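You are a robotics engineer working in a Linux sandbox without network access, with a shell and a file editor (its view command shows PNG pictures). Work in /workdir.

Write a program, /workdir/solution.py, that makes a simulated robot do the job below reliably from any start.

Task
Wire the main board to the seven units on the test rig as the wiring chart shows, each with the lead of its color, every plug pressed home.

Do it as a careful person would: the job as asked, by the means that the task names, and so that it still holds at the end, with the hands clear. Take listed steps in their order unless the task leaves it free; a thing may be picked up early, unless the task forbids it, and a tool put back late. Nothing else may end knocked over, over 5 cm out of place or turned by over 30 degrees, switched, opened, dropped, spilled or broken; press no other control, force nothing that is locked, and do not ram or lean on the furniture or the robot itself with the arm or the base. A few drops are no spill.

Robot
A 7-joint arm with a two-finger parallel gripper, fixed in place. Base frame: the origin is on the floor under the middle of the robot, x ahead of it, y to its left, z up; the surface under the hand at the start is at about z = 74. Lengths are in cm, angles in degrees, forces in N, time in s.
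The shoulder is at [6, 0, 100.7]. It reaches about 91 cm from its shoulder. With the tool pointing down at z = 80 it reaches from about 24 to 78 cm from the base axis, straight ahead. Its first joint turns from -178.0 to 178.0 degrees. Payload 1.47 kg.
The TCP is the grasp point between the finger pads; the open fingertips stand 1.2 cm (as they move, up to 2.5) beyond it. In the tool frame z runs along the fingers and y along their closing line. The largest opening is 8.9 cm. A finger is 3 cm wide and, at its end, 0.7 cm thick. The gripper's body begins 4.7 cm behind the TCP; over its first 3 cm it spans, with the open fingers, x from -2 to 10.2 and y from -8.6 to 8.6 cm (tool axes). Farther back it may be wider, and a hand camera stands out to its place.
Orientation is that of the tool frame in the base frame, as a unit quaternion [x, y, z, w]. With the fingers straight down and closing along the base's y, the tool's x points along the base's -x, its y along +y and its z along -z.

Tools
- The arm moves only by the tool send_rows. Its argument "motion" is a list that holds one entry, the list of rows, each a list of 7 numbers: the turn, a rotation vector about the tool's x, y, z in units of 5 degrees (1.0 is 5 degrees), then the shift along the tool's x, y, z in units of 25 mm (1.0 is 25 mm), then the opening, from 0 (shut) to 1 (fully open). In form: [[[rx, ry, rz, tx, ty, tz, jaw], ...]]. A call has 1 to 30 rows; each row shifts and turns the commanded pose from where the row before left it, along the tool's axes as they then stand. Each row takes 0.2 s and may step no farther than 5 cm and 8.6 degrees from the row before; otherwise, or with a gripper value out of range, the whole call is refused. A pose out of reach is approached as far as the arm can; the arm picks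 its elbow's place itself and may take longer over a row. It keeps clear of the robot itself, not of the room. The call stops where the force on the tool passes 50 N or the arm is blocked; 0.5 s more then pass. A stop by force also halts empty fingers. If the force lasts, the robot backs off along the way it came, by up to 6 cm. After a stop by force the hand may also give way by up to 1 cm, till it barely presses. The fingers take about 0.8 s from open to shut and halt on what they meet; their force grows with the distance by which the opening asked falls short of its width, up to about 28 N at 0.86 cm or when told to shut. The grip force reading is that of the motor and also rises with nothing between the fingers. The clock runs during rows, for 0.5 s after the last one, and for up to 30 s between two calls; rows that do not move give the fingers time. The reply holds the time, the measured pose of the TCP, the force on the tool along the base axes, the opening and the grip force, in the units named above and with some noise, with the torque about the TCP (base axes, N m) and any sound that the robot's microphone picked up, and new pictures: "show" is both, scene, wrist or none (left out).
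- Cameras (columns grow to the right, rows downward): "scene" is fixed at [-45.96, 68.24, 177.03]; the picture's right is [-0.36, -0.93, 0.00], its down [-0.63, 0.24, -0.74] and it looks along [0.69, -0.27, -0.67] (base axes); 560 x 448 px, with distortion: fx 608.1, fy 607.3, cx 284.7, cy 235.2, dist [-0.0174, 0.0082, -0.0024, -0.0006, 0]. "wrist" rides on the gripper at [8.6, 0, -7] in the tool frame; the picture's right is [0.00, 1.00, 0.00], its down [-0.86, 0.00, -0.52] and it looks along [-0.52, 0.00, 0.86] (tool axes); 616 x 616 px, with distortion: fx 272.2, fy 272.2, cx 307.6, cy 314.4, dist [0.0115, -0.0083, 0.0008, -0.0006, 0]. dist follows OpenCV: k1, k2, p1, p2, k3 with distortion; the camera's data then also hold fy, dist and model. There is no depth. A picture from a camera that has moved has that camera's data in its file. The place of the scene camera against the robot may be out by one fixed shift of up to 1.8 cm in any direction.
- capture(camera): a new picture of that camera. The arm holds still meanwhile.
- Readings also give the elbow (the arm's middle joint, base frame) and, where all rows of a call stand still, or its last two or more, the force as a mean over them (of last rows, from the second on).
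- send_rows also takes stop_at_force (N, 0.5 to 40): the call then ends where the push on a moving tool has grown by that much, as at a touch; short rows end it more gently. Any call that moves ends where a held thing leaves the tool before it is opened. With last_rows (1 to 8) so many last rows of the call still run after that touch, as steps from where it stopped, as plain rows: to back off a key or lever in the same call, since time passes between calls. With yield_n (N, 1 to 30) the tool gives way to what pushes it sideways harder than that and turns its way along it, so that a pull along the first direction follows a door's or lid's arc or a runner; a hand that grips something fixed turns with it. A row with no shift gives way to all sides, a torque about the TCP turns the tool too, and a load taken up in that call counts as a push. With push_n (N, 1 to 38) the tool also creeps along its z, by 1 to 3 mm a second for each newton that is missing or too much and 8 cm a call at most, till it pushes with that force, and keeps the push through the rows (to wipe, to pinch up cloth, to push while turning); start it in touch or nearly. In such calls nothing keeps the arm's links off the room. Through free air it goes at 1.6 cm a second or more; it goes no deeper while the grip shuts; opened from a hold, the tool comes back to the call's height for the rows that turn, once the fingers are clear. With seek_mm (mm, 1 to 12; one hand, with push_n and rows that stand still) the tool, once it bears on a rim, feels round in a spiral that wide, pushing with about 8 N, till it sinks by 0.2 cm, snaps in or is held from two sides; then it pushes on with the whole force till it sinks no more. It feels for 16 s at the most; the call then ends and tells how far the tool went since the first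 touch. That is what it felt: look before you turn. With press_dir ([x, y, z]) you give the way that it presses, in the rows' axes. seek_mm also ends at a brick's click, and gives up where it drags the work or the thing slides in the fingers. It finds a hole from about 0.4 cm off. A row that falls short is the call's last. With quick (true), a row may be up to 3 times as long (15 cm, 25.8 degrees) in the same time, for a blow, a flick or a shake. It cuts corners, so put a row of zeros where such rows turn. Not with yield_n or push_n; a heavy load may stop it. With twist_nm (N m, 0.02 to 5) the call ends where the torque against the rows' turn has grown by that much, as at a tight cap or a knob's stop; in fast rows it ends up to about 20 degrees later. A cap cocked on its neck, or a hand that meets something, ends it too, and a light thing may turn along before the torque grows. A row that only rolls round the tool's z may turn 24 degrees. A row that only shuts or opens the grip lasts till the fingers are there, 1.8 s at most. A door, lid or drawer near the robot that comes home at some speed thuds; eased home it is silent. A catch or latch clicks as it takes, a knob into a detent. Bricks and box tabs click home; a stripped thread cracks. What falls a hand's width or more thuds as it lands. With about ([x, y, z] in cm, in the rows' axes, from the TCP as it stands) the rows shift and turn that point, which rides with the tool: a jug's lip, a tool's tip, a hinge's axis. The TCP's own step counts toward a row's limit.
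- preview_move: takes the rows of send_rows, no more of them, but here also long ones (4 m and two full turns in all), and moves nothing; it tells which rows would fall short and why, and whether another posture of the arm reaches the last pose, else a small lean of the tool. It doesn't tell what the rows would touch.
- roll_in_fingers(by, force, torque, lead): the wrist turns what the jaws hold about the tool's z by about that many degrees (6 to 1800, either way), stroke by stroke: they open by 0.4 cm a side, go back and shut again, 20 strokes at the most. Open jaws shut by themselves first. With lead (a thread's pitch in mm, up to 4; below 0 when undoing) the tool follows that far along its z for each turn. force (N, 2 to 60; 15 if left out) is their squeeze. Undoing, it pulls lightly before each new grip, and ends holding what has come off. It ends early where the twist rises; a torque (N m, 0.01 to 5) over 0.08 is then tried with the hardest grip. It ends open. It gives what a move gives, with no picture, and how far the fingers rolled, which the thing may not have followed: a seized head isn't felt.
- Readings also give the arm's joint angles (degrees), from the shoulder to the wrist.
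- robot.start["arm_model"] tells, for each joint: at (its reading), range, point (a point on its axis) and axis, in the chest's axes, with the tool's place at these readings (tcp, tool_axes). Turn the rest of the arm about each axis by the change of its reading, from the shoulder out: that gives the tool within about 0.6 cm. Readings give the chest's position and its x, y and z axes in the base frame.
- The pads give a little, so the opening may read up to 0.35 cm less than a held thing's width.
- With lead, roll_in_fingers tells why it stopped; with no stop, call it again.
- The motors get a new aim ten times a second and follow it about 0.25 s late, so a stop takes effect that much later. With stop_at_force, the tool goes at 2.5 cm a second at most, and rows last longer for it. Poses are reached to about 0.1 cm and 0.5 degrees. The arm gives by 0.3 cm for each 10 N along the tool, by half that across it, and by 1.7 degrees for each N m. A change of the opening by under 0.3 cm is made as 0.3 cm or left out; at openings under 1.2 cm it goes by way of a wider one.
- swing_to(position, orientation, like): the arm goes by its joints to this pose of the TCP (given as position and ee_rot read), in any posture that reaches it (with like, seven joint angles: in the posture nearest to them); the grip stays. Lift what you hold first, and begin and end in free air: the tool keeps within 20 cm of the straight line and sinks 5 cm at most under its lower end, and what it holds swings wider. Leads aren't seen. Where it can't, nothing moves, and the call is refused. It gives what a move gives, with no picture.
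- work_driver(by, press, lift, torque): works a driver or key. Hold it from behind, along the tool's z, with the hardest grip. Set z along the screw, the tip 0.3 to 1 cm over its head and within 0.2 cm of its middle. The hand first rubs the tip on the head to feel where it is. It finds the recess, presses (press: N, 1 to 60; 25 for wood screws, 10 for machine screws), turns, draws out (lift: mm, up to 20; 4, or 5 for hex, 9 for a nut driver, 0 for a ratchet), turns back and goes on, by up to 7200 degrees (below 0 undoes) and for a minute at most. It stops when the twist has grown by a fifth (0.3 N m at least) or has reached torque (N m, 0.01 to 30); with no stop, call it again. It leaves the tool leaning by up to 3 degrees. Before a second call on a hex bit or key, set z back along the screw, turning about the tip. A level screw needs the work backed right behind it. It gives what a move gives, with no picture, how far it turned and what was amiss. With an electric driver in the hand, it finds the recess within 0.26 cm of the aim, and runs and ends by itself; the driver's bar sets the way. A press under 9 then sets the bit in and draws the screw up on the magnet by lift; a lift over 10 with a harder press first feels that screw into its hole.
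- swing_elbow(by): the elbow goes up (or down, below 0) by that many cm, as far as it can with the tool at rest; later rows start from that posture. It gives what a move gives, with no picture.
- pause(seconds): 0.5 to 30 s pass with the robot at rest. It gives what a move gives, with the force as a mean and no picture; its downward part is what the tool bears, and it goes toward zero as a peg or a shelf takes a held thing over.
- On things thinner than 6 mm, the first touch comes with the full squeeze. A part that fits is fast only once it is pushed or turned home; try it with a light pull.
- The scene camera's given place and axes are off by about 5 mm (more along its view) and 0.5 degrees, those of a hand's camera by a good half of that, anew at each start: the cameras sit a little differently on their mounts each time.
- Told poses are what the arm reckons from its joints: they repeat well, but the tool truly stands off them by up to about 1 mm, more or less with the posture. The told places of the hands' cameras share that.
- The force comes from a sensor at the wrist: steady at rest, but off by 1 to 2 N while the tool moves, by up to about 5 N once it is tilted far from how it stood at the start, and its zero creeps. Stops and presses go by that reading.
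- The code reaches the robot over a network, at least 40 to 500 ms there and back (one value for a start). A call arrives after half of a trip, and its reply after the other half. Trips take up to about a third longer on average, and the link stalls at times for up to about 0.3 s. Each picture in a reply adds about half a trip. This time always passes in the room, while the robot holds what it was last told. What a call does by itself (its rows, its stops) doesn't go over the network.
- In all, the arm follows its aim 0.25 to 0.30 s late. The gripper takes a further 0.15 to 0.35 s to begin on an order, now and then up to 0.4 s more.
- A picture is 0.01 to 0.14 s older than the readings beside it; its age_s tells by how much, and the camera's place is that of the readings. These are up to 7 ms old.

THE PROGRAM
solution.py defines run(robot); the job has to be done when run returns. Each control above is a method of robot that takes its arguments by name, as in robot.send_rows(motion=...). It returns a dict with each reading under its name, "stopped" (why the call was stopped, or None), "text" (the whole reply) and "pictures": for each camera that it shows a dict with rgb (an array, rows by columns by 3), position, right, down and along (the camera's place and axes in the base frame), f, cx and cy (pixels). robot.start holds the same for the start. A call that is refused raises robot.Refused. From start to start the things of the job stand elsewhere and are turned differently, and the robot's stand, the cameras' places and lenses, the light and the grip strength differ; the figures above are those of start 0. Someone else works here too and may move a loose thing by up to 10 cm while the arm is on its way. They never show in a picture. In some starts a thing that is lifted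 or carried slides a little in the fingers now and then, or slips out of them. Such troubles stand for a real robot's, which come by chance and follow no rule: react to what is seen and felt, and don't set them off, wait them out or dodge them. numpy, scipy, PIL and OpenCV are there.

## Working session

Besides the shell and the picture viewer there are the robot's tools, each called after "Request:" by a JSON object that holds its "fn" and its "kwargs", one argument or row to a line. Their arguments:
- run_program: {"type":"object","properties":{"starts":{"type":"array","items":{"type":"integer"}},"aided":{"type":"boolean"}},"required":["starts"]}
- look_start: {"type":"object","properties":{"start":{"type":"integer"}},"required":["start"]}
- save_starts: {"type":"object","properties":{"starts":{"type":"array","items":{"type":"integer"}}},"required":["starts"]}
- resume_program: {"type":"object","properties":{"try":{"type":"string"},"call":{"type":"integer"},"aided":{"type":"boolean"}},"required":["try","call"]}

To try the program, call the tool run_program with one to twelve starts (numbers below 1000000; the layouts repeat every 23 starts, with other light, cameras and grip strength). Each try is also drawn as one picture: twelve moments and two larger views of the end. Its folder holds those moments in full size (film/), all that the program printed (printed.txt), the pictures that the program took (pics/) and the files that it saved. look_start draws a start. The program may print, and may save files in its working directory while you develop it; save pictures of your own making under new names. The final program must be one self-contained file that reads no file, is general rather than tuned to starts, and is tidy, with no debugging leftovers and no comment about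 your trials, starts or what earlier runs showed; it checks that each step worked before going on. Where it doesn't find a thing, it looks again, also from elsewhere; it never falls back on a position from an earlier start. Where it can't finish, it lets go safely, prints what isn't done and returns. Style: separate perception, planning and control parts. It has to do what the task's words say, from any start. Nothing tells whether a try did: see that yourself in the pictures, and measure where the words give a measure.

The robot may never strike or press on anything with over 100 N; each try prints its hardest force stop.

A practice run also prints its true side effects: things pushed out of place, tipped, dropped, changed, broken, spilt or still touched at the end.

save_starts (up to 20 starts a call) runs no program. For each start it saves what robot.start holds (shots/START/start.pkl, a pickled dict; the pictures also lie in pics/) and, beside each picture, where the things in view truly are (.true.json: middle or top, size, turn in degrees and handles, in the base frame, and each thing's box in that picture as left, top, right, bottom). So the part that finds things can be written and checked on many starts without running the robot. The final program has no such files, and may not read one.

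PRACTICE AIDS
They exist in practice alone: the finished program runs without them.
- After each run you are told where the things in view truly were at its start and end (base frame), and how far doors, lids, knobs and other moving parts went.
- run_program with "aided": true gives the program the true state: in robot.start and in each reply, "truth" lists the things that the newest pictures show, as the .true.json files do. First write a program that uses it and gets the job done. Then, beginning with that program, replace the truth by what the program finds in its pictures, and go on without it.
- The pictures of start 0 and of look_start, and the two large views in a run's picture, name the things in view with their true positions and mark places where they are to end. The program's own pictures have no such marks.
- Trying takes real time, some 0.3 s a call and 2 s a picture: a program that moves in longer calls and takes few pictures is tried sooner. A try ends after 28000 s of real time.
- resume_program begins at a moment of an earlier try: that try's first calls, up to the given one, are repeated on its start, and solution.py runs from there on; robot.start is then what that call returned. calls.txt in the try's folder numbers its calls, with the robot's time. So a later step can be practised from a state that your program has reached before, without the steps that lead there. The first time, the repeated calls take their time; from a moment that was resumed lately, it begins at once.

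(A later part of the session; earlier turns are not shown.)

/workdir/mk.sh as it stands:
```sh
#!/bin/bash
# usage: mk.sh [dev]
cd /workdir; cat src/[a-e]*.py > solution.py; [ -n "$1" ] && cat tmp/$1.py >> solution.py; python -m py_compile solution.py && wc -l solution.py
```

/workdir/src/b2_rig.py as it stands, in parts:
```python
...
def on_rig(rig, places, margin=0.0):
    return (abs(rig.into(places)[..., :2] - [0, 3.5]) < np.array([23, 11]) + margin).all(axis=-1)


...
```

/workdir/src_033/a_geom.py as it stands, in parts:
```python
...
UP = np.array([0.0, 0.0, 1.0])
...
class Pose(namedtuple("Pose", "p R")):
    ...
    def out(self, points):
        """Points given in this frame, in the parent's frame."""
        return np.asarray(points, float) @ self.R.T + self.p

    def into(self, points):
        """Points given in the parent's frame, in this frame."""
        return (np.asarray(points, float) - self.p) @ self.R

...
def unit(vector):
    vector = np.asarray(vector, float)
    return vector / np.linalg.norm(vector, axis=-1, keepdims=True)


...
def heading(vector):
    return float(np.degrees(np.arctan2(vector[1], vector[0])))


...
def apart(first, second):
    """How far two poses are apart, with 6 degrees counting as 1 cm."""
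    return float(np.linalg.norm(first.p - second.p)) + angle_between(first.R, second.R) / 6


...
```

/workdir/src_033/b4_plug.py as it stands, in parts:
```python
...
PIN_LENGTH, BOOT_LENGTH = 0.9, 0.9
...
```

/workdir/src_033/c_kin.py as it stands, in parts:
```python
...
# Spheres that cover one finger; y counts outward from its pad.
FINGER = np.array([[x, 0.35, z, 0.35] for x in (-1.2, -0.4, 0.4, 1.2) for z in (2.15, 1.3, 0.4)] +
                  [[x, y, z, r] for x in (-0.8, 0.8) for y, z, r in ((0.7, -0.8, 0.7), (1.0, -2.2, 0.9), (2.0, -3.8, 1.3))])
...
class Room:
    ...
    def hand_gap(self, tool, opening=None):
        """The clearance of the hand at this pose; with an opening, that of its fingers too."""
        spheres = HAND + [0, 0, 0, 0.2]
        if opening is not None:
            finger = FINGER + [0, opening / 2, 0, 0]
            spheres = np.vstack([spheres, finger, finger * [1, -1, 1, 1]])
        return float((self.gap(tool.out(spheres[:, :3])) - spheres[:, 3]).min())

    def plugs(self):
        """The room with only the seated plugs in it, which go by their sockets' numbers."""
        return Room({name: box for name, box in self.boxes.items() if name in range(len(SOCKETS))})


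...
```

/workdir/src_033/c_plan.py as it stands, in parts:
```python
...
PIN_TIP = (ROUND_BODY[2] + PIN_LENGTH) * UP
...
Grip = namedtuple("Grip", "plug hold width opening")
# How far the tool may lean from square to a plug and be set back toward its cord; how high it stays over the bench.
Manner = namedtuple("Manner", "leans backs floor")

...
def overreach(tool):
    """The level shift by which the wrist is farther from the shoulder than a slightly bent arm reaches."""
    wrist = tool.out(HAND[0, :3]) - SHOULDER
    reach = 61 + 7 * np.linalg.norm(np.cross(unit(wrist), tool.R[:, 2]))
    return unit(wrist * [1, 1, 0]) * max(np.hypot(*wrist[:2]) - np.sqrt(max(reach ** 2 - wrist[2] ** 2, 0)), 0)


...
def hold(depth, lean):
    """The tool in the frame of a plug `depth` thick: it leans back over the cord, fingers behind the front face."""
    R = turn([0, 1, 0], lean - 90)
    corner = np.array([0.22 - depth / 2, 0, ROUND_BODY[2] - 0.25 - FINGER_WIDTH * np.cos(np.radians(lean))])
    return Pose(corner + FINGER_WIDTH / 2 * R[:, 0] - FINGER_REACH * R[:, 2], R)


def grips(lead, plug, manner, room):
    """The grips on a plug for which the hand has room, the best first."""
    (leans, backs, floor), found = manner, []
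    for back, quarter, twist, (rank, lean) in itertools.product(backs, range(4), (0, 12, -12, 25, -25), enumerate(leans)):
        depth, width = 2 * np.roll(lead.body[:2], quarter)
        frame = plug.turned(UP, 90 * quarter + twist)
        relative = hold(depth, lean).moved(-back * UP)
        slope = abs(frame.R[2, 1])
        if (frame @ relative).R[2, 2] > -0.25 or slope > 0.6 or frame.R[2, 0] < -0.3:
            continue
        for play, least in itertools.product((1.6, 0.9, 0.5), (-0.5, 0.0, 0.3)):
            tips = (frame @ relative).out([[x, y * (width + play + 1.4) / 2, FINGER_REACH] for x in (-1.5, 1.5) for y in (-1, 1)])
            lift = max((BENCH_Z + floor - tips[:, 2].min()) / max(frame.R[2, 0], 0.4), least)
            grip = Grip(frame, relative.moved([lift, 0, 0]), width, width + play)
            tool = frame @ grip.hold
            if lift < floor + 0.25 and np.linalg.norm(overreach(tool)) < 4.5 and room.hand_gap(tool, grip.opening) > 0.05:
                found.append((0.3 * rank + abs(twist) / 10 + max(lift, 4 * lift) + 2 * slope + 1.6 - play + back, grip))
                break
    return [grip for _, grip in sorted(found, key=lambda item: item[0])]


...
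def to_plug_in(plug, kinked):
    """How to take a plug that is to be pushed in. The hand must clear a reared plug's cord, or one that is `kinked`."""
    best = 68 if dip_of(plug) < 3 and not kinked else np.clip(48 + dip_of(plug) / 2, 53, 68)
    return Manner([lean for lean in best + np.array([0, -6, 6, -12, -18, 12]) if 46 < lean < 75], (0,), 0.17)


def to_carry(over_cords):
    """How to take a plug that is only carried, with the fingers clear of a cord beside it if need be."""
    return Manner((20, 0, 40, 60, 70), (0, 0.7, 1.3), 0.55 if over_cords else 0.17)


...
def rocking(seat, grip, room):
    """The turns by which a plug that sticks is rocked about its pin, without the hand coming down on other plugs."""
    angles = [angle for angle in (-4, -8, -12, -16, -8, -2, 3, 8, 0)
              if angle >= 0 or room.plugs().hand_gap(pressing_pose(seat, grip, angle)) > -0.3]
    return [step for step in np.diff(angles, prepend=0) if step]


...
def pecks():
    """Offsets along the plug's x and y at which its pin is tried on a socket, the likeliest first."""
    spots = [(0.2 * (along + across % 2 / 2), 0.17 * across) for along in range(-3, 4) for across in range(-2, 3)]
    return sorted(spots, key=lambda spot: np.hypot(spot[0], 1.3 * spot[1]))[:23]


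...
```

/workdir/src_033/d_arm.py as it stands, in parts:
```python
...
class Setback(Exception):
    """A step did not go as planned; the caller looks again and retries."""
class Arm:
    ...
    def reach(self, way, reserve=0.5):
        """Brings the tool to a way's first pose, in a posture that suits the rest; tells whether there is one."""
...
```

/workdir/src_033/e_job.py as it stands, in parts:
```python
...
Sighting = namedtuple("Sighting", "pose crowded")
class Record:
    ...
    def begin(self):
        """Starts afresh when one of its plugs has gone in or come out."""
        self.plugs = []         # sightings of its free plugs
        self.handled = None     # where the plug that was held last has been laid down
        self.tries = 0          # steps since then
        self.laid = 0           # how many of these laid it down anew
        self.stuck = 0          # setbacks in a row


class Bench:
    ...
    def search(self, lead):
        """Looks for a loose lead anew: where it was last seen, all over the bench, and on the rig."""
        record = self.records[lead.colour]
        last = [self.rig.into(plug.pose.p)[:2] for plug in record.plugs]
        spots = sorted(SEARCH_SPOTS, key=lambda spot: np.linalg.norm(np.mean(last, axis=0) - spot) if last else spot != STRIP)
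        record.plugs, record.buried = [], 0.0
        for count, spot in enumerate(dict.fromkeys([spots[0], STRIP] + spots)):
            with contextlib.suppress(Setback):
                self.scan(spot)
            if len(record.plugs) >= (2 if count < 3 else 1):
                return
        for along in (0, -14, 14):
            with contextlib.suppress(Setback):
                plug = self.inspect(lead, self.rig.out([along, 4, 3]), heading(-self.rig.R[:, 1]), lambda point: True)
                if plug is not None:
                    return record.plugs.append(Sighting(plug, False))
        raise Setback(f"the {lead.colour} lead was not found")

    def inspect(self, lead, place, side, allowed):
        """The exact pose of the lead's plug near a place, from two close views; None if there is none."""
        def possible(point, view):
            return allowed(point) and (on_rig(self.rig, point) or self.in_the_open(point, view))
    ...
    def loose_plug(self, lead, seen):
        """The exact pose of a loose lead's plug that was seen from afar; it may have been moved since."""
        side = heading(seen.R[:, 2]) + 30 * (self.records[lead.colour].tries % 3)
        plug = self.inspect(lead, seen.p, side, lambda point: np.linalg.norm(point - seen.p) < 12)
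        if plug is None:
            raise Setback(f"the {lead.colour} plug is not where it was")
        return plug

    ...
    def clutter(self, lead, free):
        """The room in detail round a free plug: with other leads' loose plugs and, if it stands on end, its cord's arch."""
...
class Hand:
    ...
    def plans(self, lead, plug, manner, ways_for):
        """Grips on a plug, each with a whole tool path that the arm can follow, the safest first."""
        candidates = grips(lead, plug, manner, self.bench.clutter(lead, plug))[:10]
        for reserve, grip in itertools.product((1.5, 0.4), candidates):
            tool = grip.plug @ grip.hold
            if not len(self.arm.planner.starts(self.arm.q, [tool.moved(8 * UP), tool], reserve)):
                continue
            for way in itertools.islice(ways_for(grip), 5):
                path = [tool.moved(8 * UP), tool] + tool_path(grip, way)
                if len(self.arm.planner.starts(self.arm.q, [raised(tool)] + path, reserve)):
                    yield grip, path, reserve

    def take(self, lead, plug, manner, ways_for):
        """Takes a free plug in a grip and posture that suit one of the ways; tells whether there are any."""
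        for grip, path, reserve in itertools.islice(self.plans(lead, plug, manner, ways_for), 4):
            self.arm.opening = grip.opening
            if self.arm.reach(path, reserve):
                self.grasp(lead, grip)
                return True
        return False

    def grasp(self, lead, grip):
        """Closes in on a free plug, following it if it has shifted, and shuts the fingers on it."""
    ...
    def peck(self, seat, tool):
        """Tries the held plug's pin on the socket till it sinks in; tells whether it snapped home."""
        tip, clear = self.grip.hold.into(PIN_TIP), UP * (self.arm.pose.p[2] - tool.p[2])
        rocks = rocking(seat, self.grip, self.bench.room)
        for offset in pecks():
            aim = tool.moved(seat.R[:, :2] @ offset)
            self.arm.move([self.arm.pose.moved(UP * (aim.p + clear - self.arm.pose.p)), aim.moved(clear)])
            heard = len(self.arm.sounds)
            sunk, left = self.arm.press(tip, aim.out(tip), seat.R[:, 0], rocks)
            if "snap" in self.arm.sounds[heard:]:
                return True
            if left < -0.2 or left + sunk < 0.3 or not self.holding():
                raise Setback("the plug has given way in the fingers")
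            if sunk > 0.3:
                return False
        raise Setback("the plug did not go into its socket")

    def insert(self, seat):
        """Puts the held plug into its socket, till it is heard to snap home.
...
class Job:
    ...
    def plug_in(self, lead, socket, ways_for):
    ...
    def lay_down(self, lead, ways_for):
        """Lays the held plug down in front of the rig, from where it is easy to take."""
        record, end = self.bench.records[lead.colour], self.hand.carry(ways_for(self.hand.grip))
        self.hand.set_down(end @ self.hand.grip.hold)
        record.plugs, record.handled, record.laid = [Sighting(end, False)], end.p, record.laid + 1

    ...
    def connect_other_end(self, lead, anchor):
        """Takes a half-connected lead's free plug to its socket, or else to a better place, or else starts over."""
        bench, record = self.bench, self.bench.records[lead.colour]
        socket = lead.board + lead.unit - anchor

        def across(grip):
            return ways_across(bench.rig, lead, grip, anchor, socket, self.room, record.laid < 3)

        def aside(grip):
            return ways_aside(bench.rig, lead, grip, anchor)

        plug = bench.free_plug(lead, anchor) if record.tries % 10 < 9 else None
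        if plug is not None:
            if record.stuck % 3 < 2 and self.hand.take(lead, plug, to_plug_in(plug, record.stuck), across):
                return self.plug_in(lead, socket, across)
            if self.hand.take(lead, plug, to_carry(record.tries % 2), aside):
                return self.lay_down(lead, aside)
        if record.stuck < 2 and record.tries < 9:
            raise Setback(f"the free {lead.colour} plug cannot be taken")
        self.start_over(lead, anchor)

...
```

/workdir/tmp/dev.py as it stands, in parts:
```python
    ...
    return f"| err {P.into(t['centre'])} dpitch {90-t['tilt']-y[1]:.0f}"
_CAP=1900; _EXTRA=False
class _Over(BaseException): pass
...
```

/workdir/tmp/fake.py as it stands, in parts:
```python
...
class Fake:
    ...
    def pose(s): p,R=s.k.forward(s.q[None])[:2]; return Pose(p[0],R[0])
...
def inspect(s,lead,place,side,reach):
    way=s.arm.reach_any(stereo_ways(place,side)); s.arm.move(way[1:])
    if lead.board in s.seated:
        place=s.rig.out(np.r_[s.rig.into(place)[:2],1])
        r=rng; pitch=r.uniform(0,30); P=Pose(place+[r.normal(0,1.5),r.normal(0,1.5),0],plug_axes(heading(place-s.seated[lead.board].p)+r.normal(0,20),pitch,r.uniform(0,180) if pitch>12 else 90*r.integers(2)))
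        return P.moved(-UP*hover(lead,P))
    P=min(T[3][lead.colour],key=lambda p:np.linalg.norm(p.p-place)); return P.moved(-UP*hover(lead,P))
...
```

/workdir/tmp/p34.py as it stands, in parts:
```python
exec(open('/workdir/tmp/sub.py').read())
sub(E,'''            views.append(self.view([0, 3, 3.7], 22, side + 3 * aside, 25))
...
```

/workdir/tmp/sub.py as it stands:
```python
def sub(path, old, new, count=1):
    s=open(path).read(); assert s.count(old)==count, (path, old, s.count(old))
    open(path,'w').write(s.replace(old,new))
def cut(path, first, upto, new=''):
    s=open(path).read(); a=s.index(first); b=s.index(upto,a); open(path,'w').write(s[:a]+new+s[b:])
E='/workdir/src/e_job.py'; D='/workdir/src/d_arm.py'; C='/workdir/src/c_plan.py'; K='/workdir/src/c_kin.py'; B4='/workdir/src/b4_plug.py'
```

```bash
cd /workdir && cat > tmp/p.py <<'E'
exec(open('/workdir/tmp/sub.py').read())
sub(K,"FINGER = np.array([[x, 0.35, z, 0.35] for x in (-1.2, -0.4, 0.4, 1.2) for z in (2.15, 1.3, 0.4)] +",
      "FINGER = np.array([[x, 0.35, z, 0.35] for x in np.linspace(-1.2, 1.2, 7) for z in np.linspace(2.15, 0.15, 6)] +")
sub(C,'''# How far the tool may lean from square to a plug and be set back toward its cord; how high it stays over the bench.
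Manner = namedtuple("Manner", "leans backs floor")''','''# How far the tool may lean from square to a plug and be set back toward its cord; how high it stays over the bench;
# and by how much it may be lifted for that on a narrow and on a wide plug.
Manner = namedtuple("Manner", "leans backs floor lifts")''')
sub(C,"(leans, backs, floor), found = manner, []","(leans, backs, floor, lifts), found = manner, []")
sub(C,'''            if lift < floor + 0.25 and np.linalg.norm(overreach(tool)) < 4.5 and room.hand_gap(tool, grip.opening) > 0.05:
''','''            if (lift < lifts[int(width > 1.5)] and np.linalg.norm(overreach(tool)) < 4.5
                    and room.hand_gap(tool, grip.opening) > 0.05):
''')
sub(C,"+ 1.6 - play + back, grip))","+ 1.6 - play + abs(back), grip))")
sub(C,"if 46 < lean < 75], (0,), 0.17)","if 46 < lean < 75], (0,), 0.17, (0.42, 0.15))")
sub(C,"    return Manner((20, 0, 40, 60, 70), (0, 0.7, 1.3), 0.55 if over_cords else 0.17)",
"""    floor = 0.55 if over_cords else 0.17
    return Manner((20, 0, 40, 60, 70), (0, 0.7, -0.8, 1.3), floor, (floor + 0.25,) * 2)""")
sub(E,'''        self.stuck = 0          # setbacks in a row
''','''        self.stuck = 0          # setbacks in a row
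        self.tried = []         # the tool's poses in the grips that have been tried since then
''')
sub(E,'''        candidates = grips(lead, plug, manner, self.bench.clutter(lead, plug))[:10]
''','''        tried = self.bench.records[lead.colour].tried
        candidates = [grip for grip in grips(lead, plug, manner, self.bench.clutter(lead, plug))
                      if all(apart(grip.plug @ grip.hold, tool) > 0.8 for tool in tried)][:10]
''')
sub(E,'''            if self.arm.reach(path, reserve):
                self.grasp(lead, grip)
''','''            if self.arm.reach(path, reserve):
                self.bench.records[lead.colour].tried.append(path[1])
                self.grasp(lead, grip)
''')
sub(E,'''        tip, clear = self.grip.hold.into(PIN_TIP), UP * (self.arm.pose.p[2] - tool.p[2])
        rocks = rocking(seat, self.grip, self.bench.room)
        for offset in pecks():
''','''        tip, clear = self.grip.hold.into(PIN_TIP), UP * (self.arm.pose.p[2] - tool.p[2])
        rocks = rocking(seat, self.grip, self.bench.room)
        for offset in pecks()[:7 if clear[2] > PIN_LENGTH + 0.75 else None]:
''')
sub(E,'''        """Tries the held plug's pin on the socket till it sinks in; tells whether it snapped home."""
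''','''        """Tries the held plug's pin on the socket till it sinks in; tells whether it snapped home.

        A pin that has touched down too early is likely to have slid in the fingers, and gets only a few tries."""
''')
sub(E,'''        for along in (0, -14, 14):
            with contextlib.suppress(Setback):
                plug = self.inspect(lead, self.rig.out([along, 4, 3]), heading(-self.rig.R[:, 1]), lambda point: True)
                if plug is not None:
                    return record.plugs.append(Sighting(plug, False))
        raise Setback(f"the {lead.colour} lead was not found")
''','''        for along in (0, -14, 14):
            with contextlib.suppress(Setback):
                plug = self.inspect(lead, self.rig.out([along, 4, 3]), heading(-self.rig.R[:, 1]),
                                    lambda point: all(np.linalg.norm(point - seen.pose.p) > 3 for seen in record.plugs))
                record.plugs += [] if plug is None else [Sighting(plug, False)]
            if len(record.plugs) == 2:
                break
        if not record.plugs:
            raise Setback(f"the {lead.colour} lead was not found")
''')
sub(E,'''        plug = self.inspect(lead, seen.p, side, lambda point: np.linalg.norm(point - seen.p) < 12)
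''','''        reach = 3 if on_rig(self.rig, seen.p) else 12
        plug = self.inspect(lead, seen.p, side, lambda point: np.linalg.norm(point - seen.p) < reach)
''')
sub(E,'''        """Takes a half-connected lead's free plug to its socket, or else to a better place, or else starts over."""
''','''        """Takes a half-connected lead's free plug to its socket, or else to a better place, or else starts over.

        A plug that points back at the seated one has a loop in its cord, which is drawn out first."""
''')
sub(E,'''            if record.stuck % 3 < 2 and self.hand.take(lead, plug, to_plug_in(plug, record.stuck), across):
                return self.plug_in(lead, socket, across)
            if self.hand.take(lead, plug, to_carry(record.tries % 2), aside):
                return self.lay_down(lead, aside)
''','''            looped = plug.R[:, 2] @ unit((bench.seated[anchor].p - plug.p) * [1, 1, 0]) > 0.35 and not record.laid
            options = [(to_plug_in(plug, record.stuck), across)] if record.stuck % 3 < 2 else []
            options.insert(0 if looped else 1, (to_carry(record.tries % 2), aside))
            for manner, ways_for in options:
                if self.hand.take(lead, plug, manner, ways_for):
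                    return self.plug_in(lead, socket, across) if ways_for is across else self.lay_down(lead, aside)
''')
E
python tmp/p.py && ./mk.sh dev && cat tmp/fake.py | head -60
```

```text
2151 solution.py
import sys,glob,pickle,json,time
for _f in sorted(glob.glob('/workdir/src/[a-e]*.py')): exec(open(_f).read())
np.set_printoptions(precision=1,suppress=True,linewidth=220)
W=[('blue',0,0,1),('red',0,1,0),('purple',1,2,4),('yellow',0,3,3),('white',1,4,2),('green',1,5,6),('orange',0,6,5)]
LEADS=[Lead(c,FLAT_BODY if f else ROUND_BODY,j,7+u) for c,f,j,u in W]
class Fake:
    class Refused(Exception): pass
    def __init__(s,st): s.start=st; s.k=Kinematics(st); s.q=np.array(st['joint angles']); s.t=0; s.w=8.9; s.nsw=0; s.maxq4=0
    def pose(s): p,R=s.k.forward(s.q[None])[:2]; return Pose(p[0],R[0])
    def rep(s):
        P=s.pose(); return {'position':P.p,'ee_rot':Rotation.from_matrix(P.R).as_quat(),'joint angles':s.q,'ft_force':np.zeros(3),'width':s.w,'stopped':None,'heard':'snap','text':''}
    def pause(s,seconds): s.t+=seconds; return s.rep()
    def preview_move(s,motion): return {'text':''}
    def send_rows(s,motion,**k):
        P=s.pose()
        for r in motion[0]:
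            P=P@Pose(np.array(r[3:6])*2.5,from_rotvec(np.radians(np.array(r[:3])*5))); s.q=s.k.inverse(P,s.q[None],4)[0][0]; s.t+=.2
        s.t+=.8; s.w=max(r[6]*8.9,s.grip); return s.rep()
    def swing_to(s,position,orientation,like):
        s.t+=1.3+np.abs(s.q-like).max()/55; s.q=np.array(like); s.nsw+=1; s.maxq4=max(s.maxq4,like[3]); return s.rep()
def layout(k,rng):
    st=pickle.load(open(f'/workdir/shots/{k}/start.pkl','rb')); v=View(st['pictures']['scene']); rig,_=locate_board(v); ch,sc=locate_chart(v,rig)
    t=json.load(open(glob.glob(f'/workdir/shots/{k}/pics/*scene*.true.json')[0])); t=t if isinstance(t,list) else t.get('things',t)
    loose={}
    for l in LEADS:
        P=[np.array(x['centre']) for x in t if x['name']==l.colour+' plug']
        if len(P)<2:
            u=-rng.uniform(28,48); v0=rng.uniform(-17,2); P=[rig.out([u,v0,.7]),rig.out([u+rng.normal(0,3),v0+28.4,.7])]
        loose[l.colour]=[Pose(a,plug_axes(heading(a-b)+rng.normal(0,6))) for a,b in (P,P[::-1])]
    return st,rig,ch,loose
def survey(s,*a):
    s.rig=T[1]; furnish(s.room,s.rig); put_chart(s.room,T[2],3.0)
    s.view([0, 3, 3.7], 24, tilt=-12); s.view([0, 22, 13], 36, tilt=-35); [s.view([0, 3, 3.7], 22, side, 25) for side in (0, -90, 180)]
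    put_chart(s.room,T[2],.3); s.leads=LEADS
    for c,P in T[3].items(): s.records[c].plugs=[Sighting(p,False) for p in P]
def scan(s,spot):
    s.view([*spot,0],39,tilt=-18)
    for c,P in T[3].items(): s.records[c].plugs=[Sighting(p,False) for p in P]
def inspect(s,lead,place,side,reach):
    way=s.arm.reach_any(stereo_ways(place,side)); s.arm.move(way[1:])
    if lead.board in s.seated:
        place=s.rig.out(np.r_[s.rig.into(place)[:2],1])
        r=rng; pitch=r.uniform(0,30); P=Pose(place+[r.normal(0,1.5),r.normal(0,1.5),0],plug_axes(heading(place-s.seated[lead.board].p)+r.normal(0,20),pitch,r.uniform(0,180) if pitch>12 else 90*r.integers(2)))
        return P.moved(-UP*hover(lead,P))
    P=min(T[3][lead.colour],key=lambda p:np.linalg.norm(p.p-place)); return P.moved(-UP*hover(lead,P))
Bench.survey,Bench.scan,Bench.inspect=survey,scan,inspect
_shut,_carry=Hand.confirm,Hand.carry
def shut(s,lead,grip,t): f.grip=s.arm.width=grip.width; s.lead=lead; _shut(s,lead,grip,t)
def carry(s,ways):
    e=_carry(s,ways); l=s.lead; grip=s.grip
    if e.p[2]<77: T[3][l.colour]=[e.moved([0,0,-.15]),e.at([0,0,-28]).turned([1,0,0],180).moved([0,0,-.15])]
    out.append(f"{l.colour[:3]}{'B' if l.board in s.bench.seated else 'A' if e.p[2]>77 else 'R'}:{np.degrees(np.arctan2(grip.hold.R[2,2],-grip.hold.R[0,2])):.0f}/{wrap(attitude(s.bench.rig.inverse()@e)[0]):.0f}"); return e
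Hand.confirm,Hand.carry=shut,carry
follow_plug=lambda v,l,p,w:p
Bench.look=lambda s:None
spot_mouths=lambda *a:[]
presence=lambda *a:1
_ts=Hand.take_seated
def ts(s,lead,k,w): _ts(s,lead,k,w); g=s.grip; out.append(f"P{k}:{np.degrees(np.arctan2(g.hold.R[2,2],-g.hold.R[0,2])):.0f}/{wrap(attitude(s.bench.rig.inverse()@g.plug)[0]):.0f}")
Hand.take_seated=ts
```

```bash
cd /workdir && (timeout 560 python tmp/fake.py 0 1 2 3 4 5 6 7 8 9 10 11 > tmp/o1 2>&1 & timeout 560 python tmp/fake.py 12 13 14 15 16 17 18 19 20 21 22 > tmp/o2 2>&1; wait); cat tmp/o1 tmp/o2 | cut -c1-330
```

```text
0 seated 14 sim 1009 real 24 swings 42 q4 167 whiA:68/0 whiB:50/-180 greA:68/0 greB:48/-90 purA:68/-180 purB:58/-90 yelA:56/-60 yelB:56/-90 redA:62/-180 redB:53/-120 bluA:68/-180 bluB:54/-90 oraA:68/0 oraB:68/-60 [-12  -7  28] [ 0 -7 28] [12 -7 28] [  8 -15  24] [ -8 -15  24]
1 seated 14 sim 1017 real 24 swings 48 q4 157 whiA:62/0 whiB:59/-180 greA:68/0 greB:59/-180 purA:68/-180 purB:56/-90 yelA:56/-60 yelB:62/-90 redA:68/-180 redB:52/-60 bluA:68/-180 bluB:50/-60 oraA:68/0 oraB:52/-90 [-12  -7  28] [ 0 -7 28] [12 -7 28] [  8 -15  24] [ -8 -18  20]
2 seated 14 sim 1032 real 24 swings 52 q4 159 whiA:68/0 whiB:53/-90 greA:68/0 greB:62/0 purA:68/-180 purB:65/0 yelA:50/-60 yelB:58/-90 redA:62/-180 redB:55/-60 bluA:68/-180 bluB:58/-90 oraA:68/0 oraB:50/-90 [-12  -7  28] [ 0 -7 28] [12 -7 28] [  8 -15  24] [ -8 -18  20]
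red lead: the arm finds no pose from which to look
3 seated 14 sim 1025 real 25 swings 47 q4 166 whiA:56/0 whiB:50/-180 greA:68/0 greB:57/-180 purA:68/-180 purB:54/-90 yelA:68/-60 yelB:53/-90 redA:53/-180 redB:53/-90 bluA:68/-180 bluB:60/-90 oraA:68/0 oraB:61/-90 [-12  -7  28] [ 0 -7 28] [12 -7 28] [  8 -15  24] [ -8 -15  24]
4 seated 14 sim 1024 real 22 swings 47 q4 154 whiA:68/0 whiB:59/-90 greA:68/0 greB:55/-180 purA:68/-180 purB:56/-90 yelA:68/-90 yelB:56/-90 redA:68/-180 redB:58/-90 bluA:68/-180 bluB:53/-90 oraA:68/0 oraB:53/-90 [-12  -7  28] [ 0 -7 28] [12 -7 28] [  8 -15  24] [ -8 -18  20]
5 seated 14 sim 1022 real 23 swings 49 q4 164 whiA:68/0 whiB:56/-90 greA:68/0 greB:61/-180 purA:68/-180 purB:65/-180 yelA:68/-90 yelB:53/-90 redA:68/-180 redB:55/-90 bluA:68/-180 bluB:56/-90 oraA:68/0 oraB:68/-60 [-12  -7  28] [ 0 -7 28] [12 -7 28] [  8 -15  24] [ -8 -15  24]
6 seated 14 sim 1079 real 27 swings 51 q4 152 whiA:56/0 whiB:53/-180 greA:68/0 greB:61/-90 purR:60/-180 purA:68/-180 purB:66/0 yelA:56/-60 yelB:53/-90 redA:68/-180 redB:61/-60 bluA:68/-180 bluB:62/-120 oraA:56/0 oraB:52/-90 [-12  -7  28] [ 0 -7 28] [12 -7 28] [  8 -15  24] [ -8 -18  20]
7 seated 14 sim 1023 real 33 swings 47 q4 162 whiA:62/0 whiB:53/-180 greA:68/0 greB:56/-90 purA:68/-180 purB:67/0 yelA:56/-60 yelB:54/-90 redA:68/-180 redB:47/-60 bluA:68/-180 bluB:59/-60 oraA:68/0 oraB:53/-90 [-12  -7  28] [ 0 -7 28] [12 -7 28] [  8 -15  24] [ -8 -18  20]
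8 seated 14 sim 1067 real 34 swings 56 q4 162 whiA:68/0 whiB:62/-180 greA:56/0 greB:53/-180 purA:68/-180 purB:69/-180 yelA:68/-90 yelB:53/-90 redA:68/-180 redB:20/-63 redB:54/-60 bluA:68/-180 bluB:55/-90 oraA:68/0 oraB:53/-90 [-12  -7  28] [ 0 -7 28] [12 -7 28] [  8 -15  24] [ -8 -15  24]
9 seated 14 sim 1010 real 27 swings 48 q4 163 whiA:62/0 whiB:53/-180 greA:68/0 greB:62/-180 purA:68/-180 purB:54/-90 yelA:56/-60 yelB:53/-90 redA:68/-180 redB:47/-60 bluA:68/-180 bluB:50/-60 oraA:68/0 oraB:51/-90 [-12  -7  28] [ 0 -7 28] [12 -7 28] [  8 -15  24] [ -8 -15  24]
10 seated 14 sim 1055 real 29 swings 55 q4 160 whiA:50/0 whiB:53/-180 greA:68/0 greB:53/-90 purA:68/-180 purB:64/0 yelA:56/-60 yelB:47/-90 redA:68/-180 redB:60/-90 bluA:68/-180 bluB:51/-90 oraA:68/0 oraB:54/-90 [-12  -7  28] [ 0 -7 28] [12 -7 28] [  8 -15  24] [ -8 -18  20]
11 seated 14 sim 1042 real 31 swings 52 q4 164 whiA:68/0 whiB:63/-90 greA:68/0 greB:57/-180 purA:68/-180 purB:55/-90 yelA:68/-90 yelB:53/-90 redA:50/-180 redB:20/-117 redB:62/-90 bluA:68/-180 bluB:63/-90 oraA:68/0 oraB:61/-90 [-12  -7  28] [ 0 -7 28] [12 -7 28] [  8 -15  24] [ -8 -15  24]
12 seated 14 sim 1031 real 28 swings 52 q4 172 whiA:68/0 whiB:58/-180 greA:62/0 greB:56/-180 purA:68/-180 purB:66/0 yelA:50/-60 yelB:59/-90 redA:68/-180 redB:54/-90 bluA:62/-180 bluB:59/-90 oraA:68/0 oraB:62/-90 [-12  -7  28] [ 0 -7 28] [12 -7 28] [  8 -15  24] [ -8 -15  24]
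13 seated 14 sim 1046 real 27 swings 61 q4 162 whiA:68/0 whiB:63/-180 greA:62/0 greB:57/-90 purA:68/-180 purB:53/-90 yelA:62/-60 yelB:53/-90 redA:68/-180 redB:59/-60 bluA:68/-180 bluB:61/-90 oraA:68/0 oraB:47/-90 [-12  -7  28] [ 0 -7 28] [12 -7 28] [  8 -15  24] [ -8 -18  20]
14 seated 14 sim 1132 real 34 swings 62 q4 154 whiA:68/0 whiB:55/-90 greA:68/0 greB:20/-63 greB:62/-180 purA:68/-180 purB:20/-117 purB:65/0 yelA:56/-60 yelB:58/-90 redA:68/-180 redB:57/-90 bluA:68/-180 bluB:20/-117 bluB:53/-90 oraA:68/0 oraB:61/-90 [-12  -7  28] [ 0 -7 28] [12 -7 28] [  8 -15  24] [ -8 -18  20]
15 seated 14 sim 1039 real 25 swings 53 q4 157 whiA:62/0 whiB:55/-90 greA:68/0 greB:51/-180 purA:68/-180 purB:53/-90 yelA:56/-60 yelB:53/-90 redA:56/-180 redB:56/-150 bluA:68/-180 bluB:54/-90 oraA:68/0 oraB:53/-60 [-12  -7  28] [ 0 -7 28] [12 -7 28] [  8 -15  24] [ -8 -18  20]
16 seated 14 sim 1019 real 24 swings 48 q4 161 whiA:68/0 whiB:50/-180 greA:68/0 greB:54/-90 purA:68/-180 purB:64/0 yelA:56/-60 yelB:62/-90 redA:68/-180 redB:58/-60 bluA:68/-180 bluB:54/-90 oraA:68/0 oraB:53/-90 [-12  -7  28] [ 0 -7 28] [12 -7 28] [  8 -15  24] [ -8 -18  20]
17 seated 14 sim 1094 real 29 swings 58 q4 160 whiA:50/0 whiB:55/-180 greA:62/0 greB:54/-90 purR:60/-180 purA:68/-180 purB:63/-90 yelA:62/-60 yelB:56/-90 redA:68/-180 redB:56/-90 bluA:68/-180 bluB:53/-90 oraA:68/0 oraB:55/-90 [-12  -7  28] [ 0 -7 28] [12 -7 28] [  8 -15  24] [ -8 -18  20]
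18 seated 14 sim 1040 real 31 swings 52 q4 164 whiA:56/0 whiB:53/-180 greA:50/0 greB:53/-90 purA:68/-180 purB:68/0 yelA:50/-60 yelB:53/-90 redA:68/-180 redB:59/-90 bluA:68/-180 bluB:59/-90 oraA:62/0 oraB:50/-90 [-12  -3  34] [ 0 -7 28] [12 -7 28] [  8 -15  24] [ -8 -18  20]
19 seated 14 sim 1048 real 32 swings 55 q4 154 whiA:62/0 whiB:56/-90 greA:68/0 greB:50/-90 purA:68/-180 purB:56/-90 yelA:56/-60 yelB:58/-90 redA:56/-180 redB:53/-90 bluA:62/-180 bluB:56/-90 oraA:68/0 oraB:60/-90 [-12  -7  28] [ 0 -7 28] [12 -7 28] [  8 -15  24] [ -8 -18  20]
20 seated 14 sim 1044 real 30 swings 55 q4 152 whiA:62/0 whiB:55/-90 greA:68/0 greB:57/-180 purA:68/-180 purB:47/-90 yelA:56/-60 yelB:53/-90 redA:68/-180 redB:56/-90 bluA:68/-180 bluB:58/-90 oraA:68/0 oraB:55/-90 [-12  -7  28] [ 0 -7 28] [12 -7 28] [  8 -15  24] [ -8 -18  20]
21 seated 14 sim 1045 real 34 swings 50 q4 157 whiA:62/0 whiB:55/-90 greA:62/0 greB:55/-180 purA:68/-180 purB:60/-90 yelA:50/-60 yelB:54/-90 redA:68/-180 redB:56/-90 bluA:62/-180 bluB:51/-90 oraA:68/0 oraB:20/-117 oraB:57/-90 [-12  -7  28] [ 0 -7 28] [12 -7 28] [  8 -15  24] [ -8 -18  20]
22 seated 14 sim 1045 real 33 swings 53 q4 163 whiA:56/0 whiB:54/-180 greA:68/0 greB:54/-90 purA:68/-180 purB:69/0 yelA:56/-60 yelB:59/-90 redA:68/-180 redB:58/-90 bluA:68/-180 bluB:63/-90 oraA:68/0 oraB:58/-90 [-12  -7  28] [ 0 -7 28] [12 -7 28] [  8 -15  24] [ -8 -18  20]
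```

```bash
cd /workdir && sed -i 's/_CAP=1900/_CAP=2500/' tmp/dev.py && ./mk.sh dev && cp -r src src_035
```

```text
2151 solution.py
```

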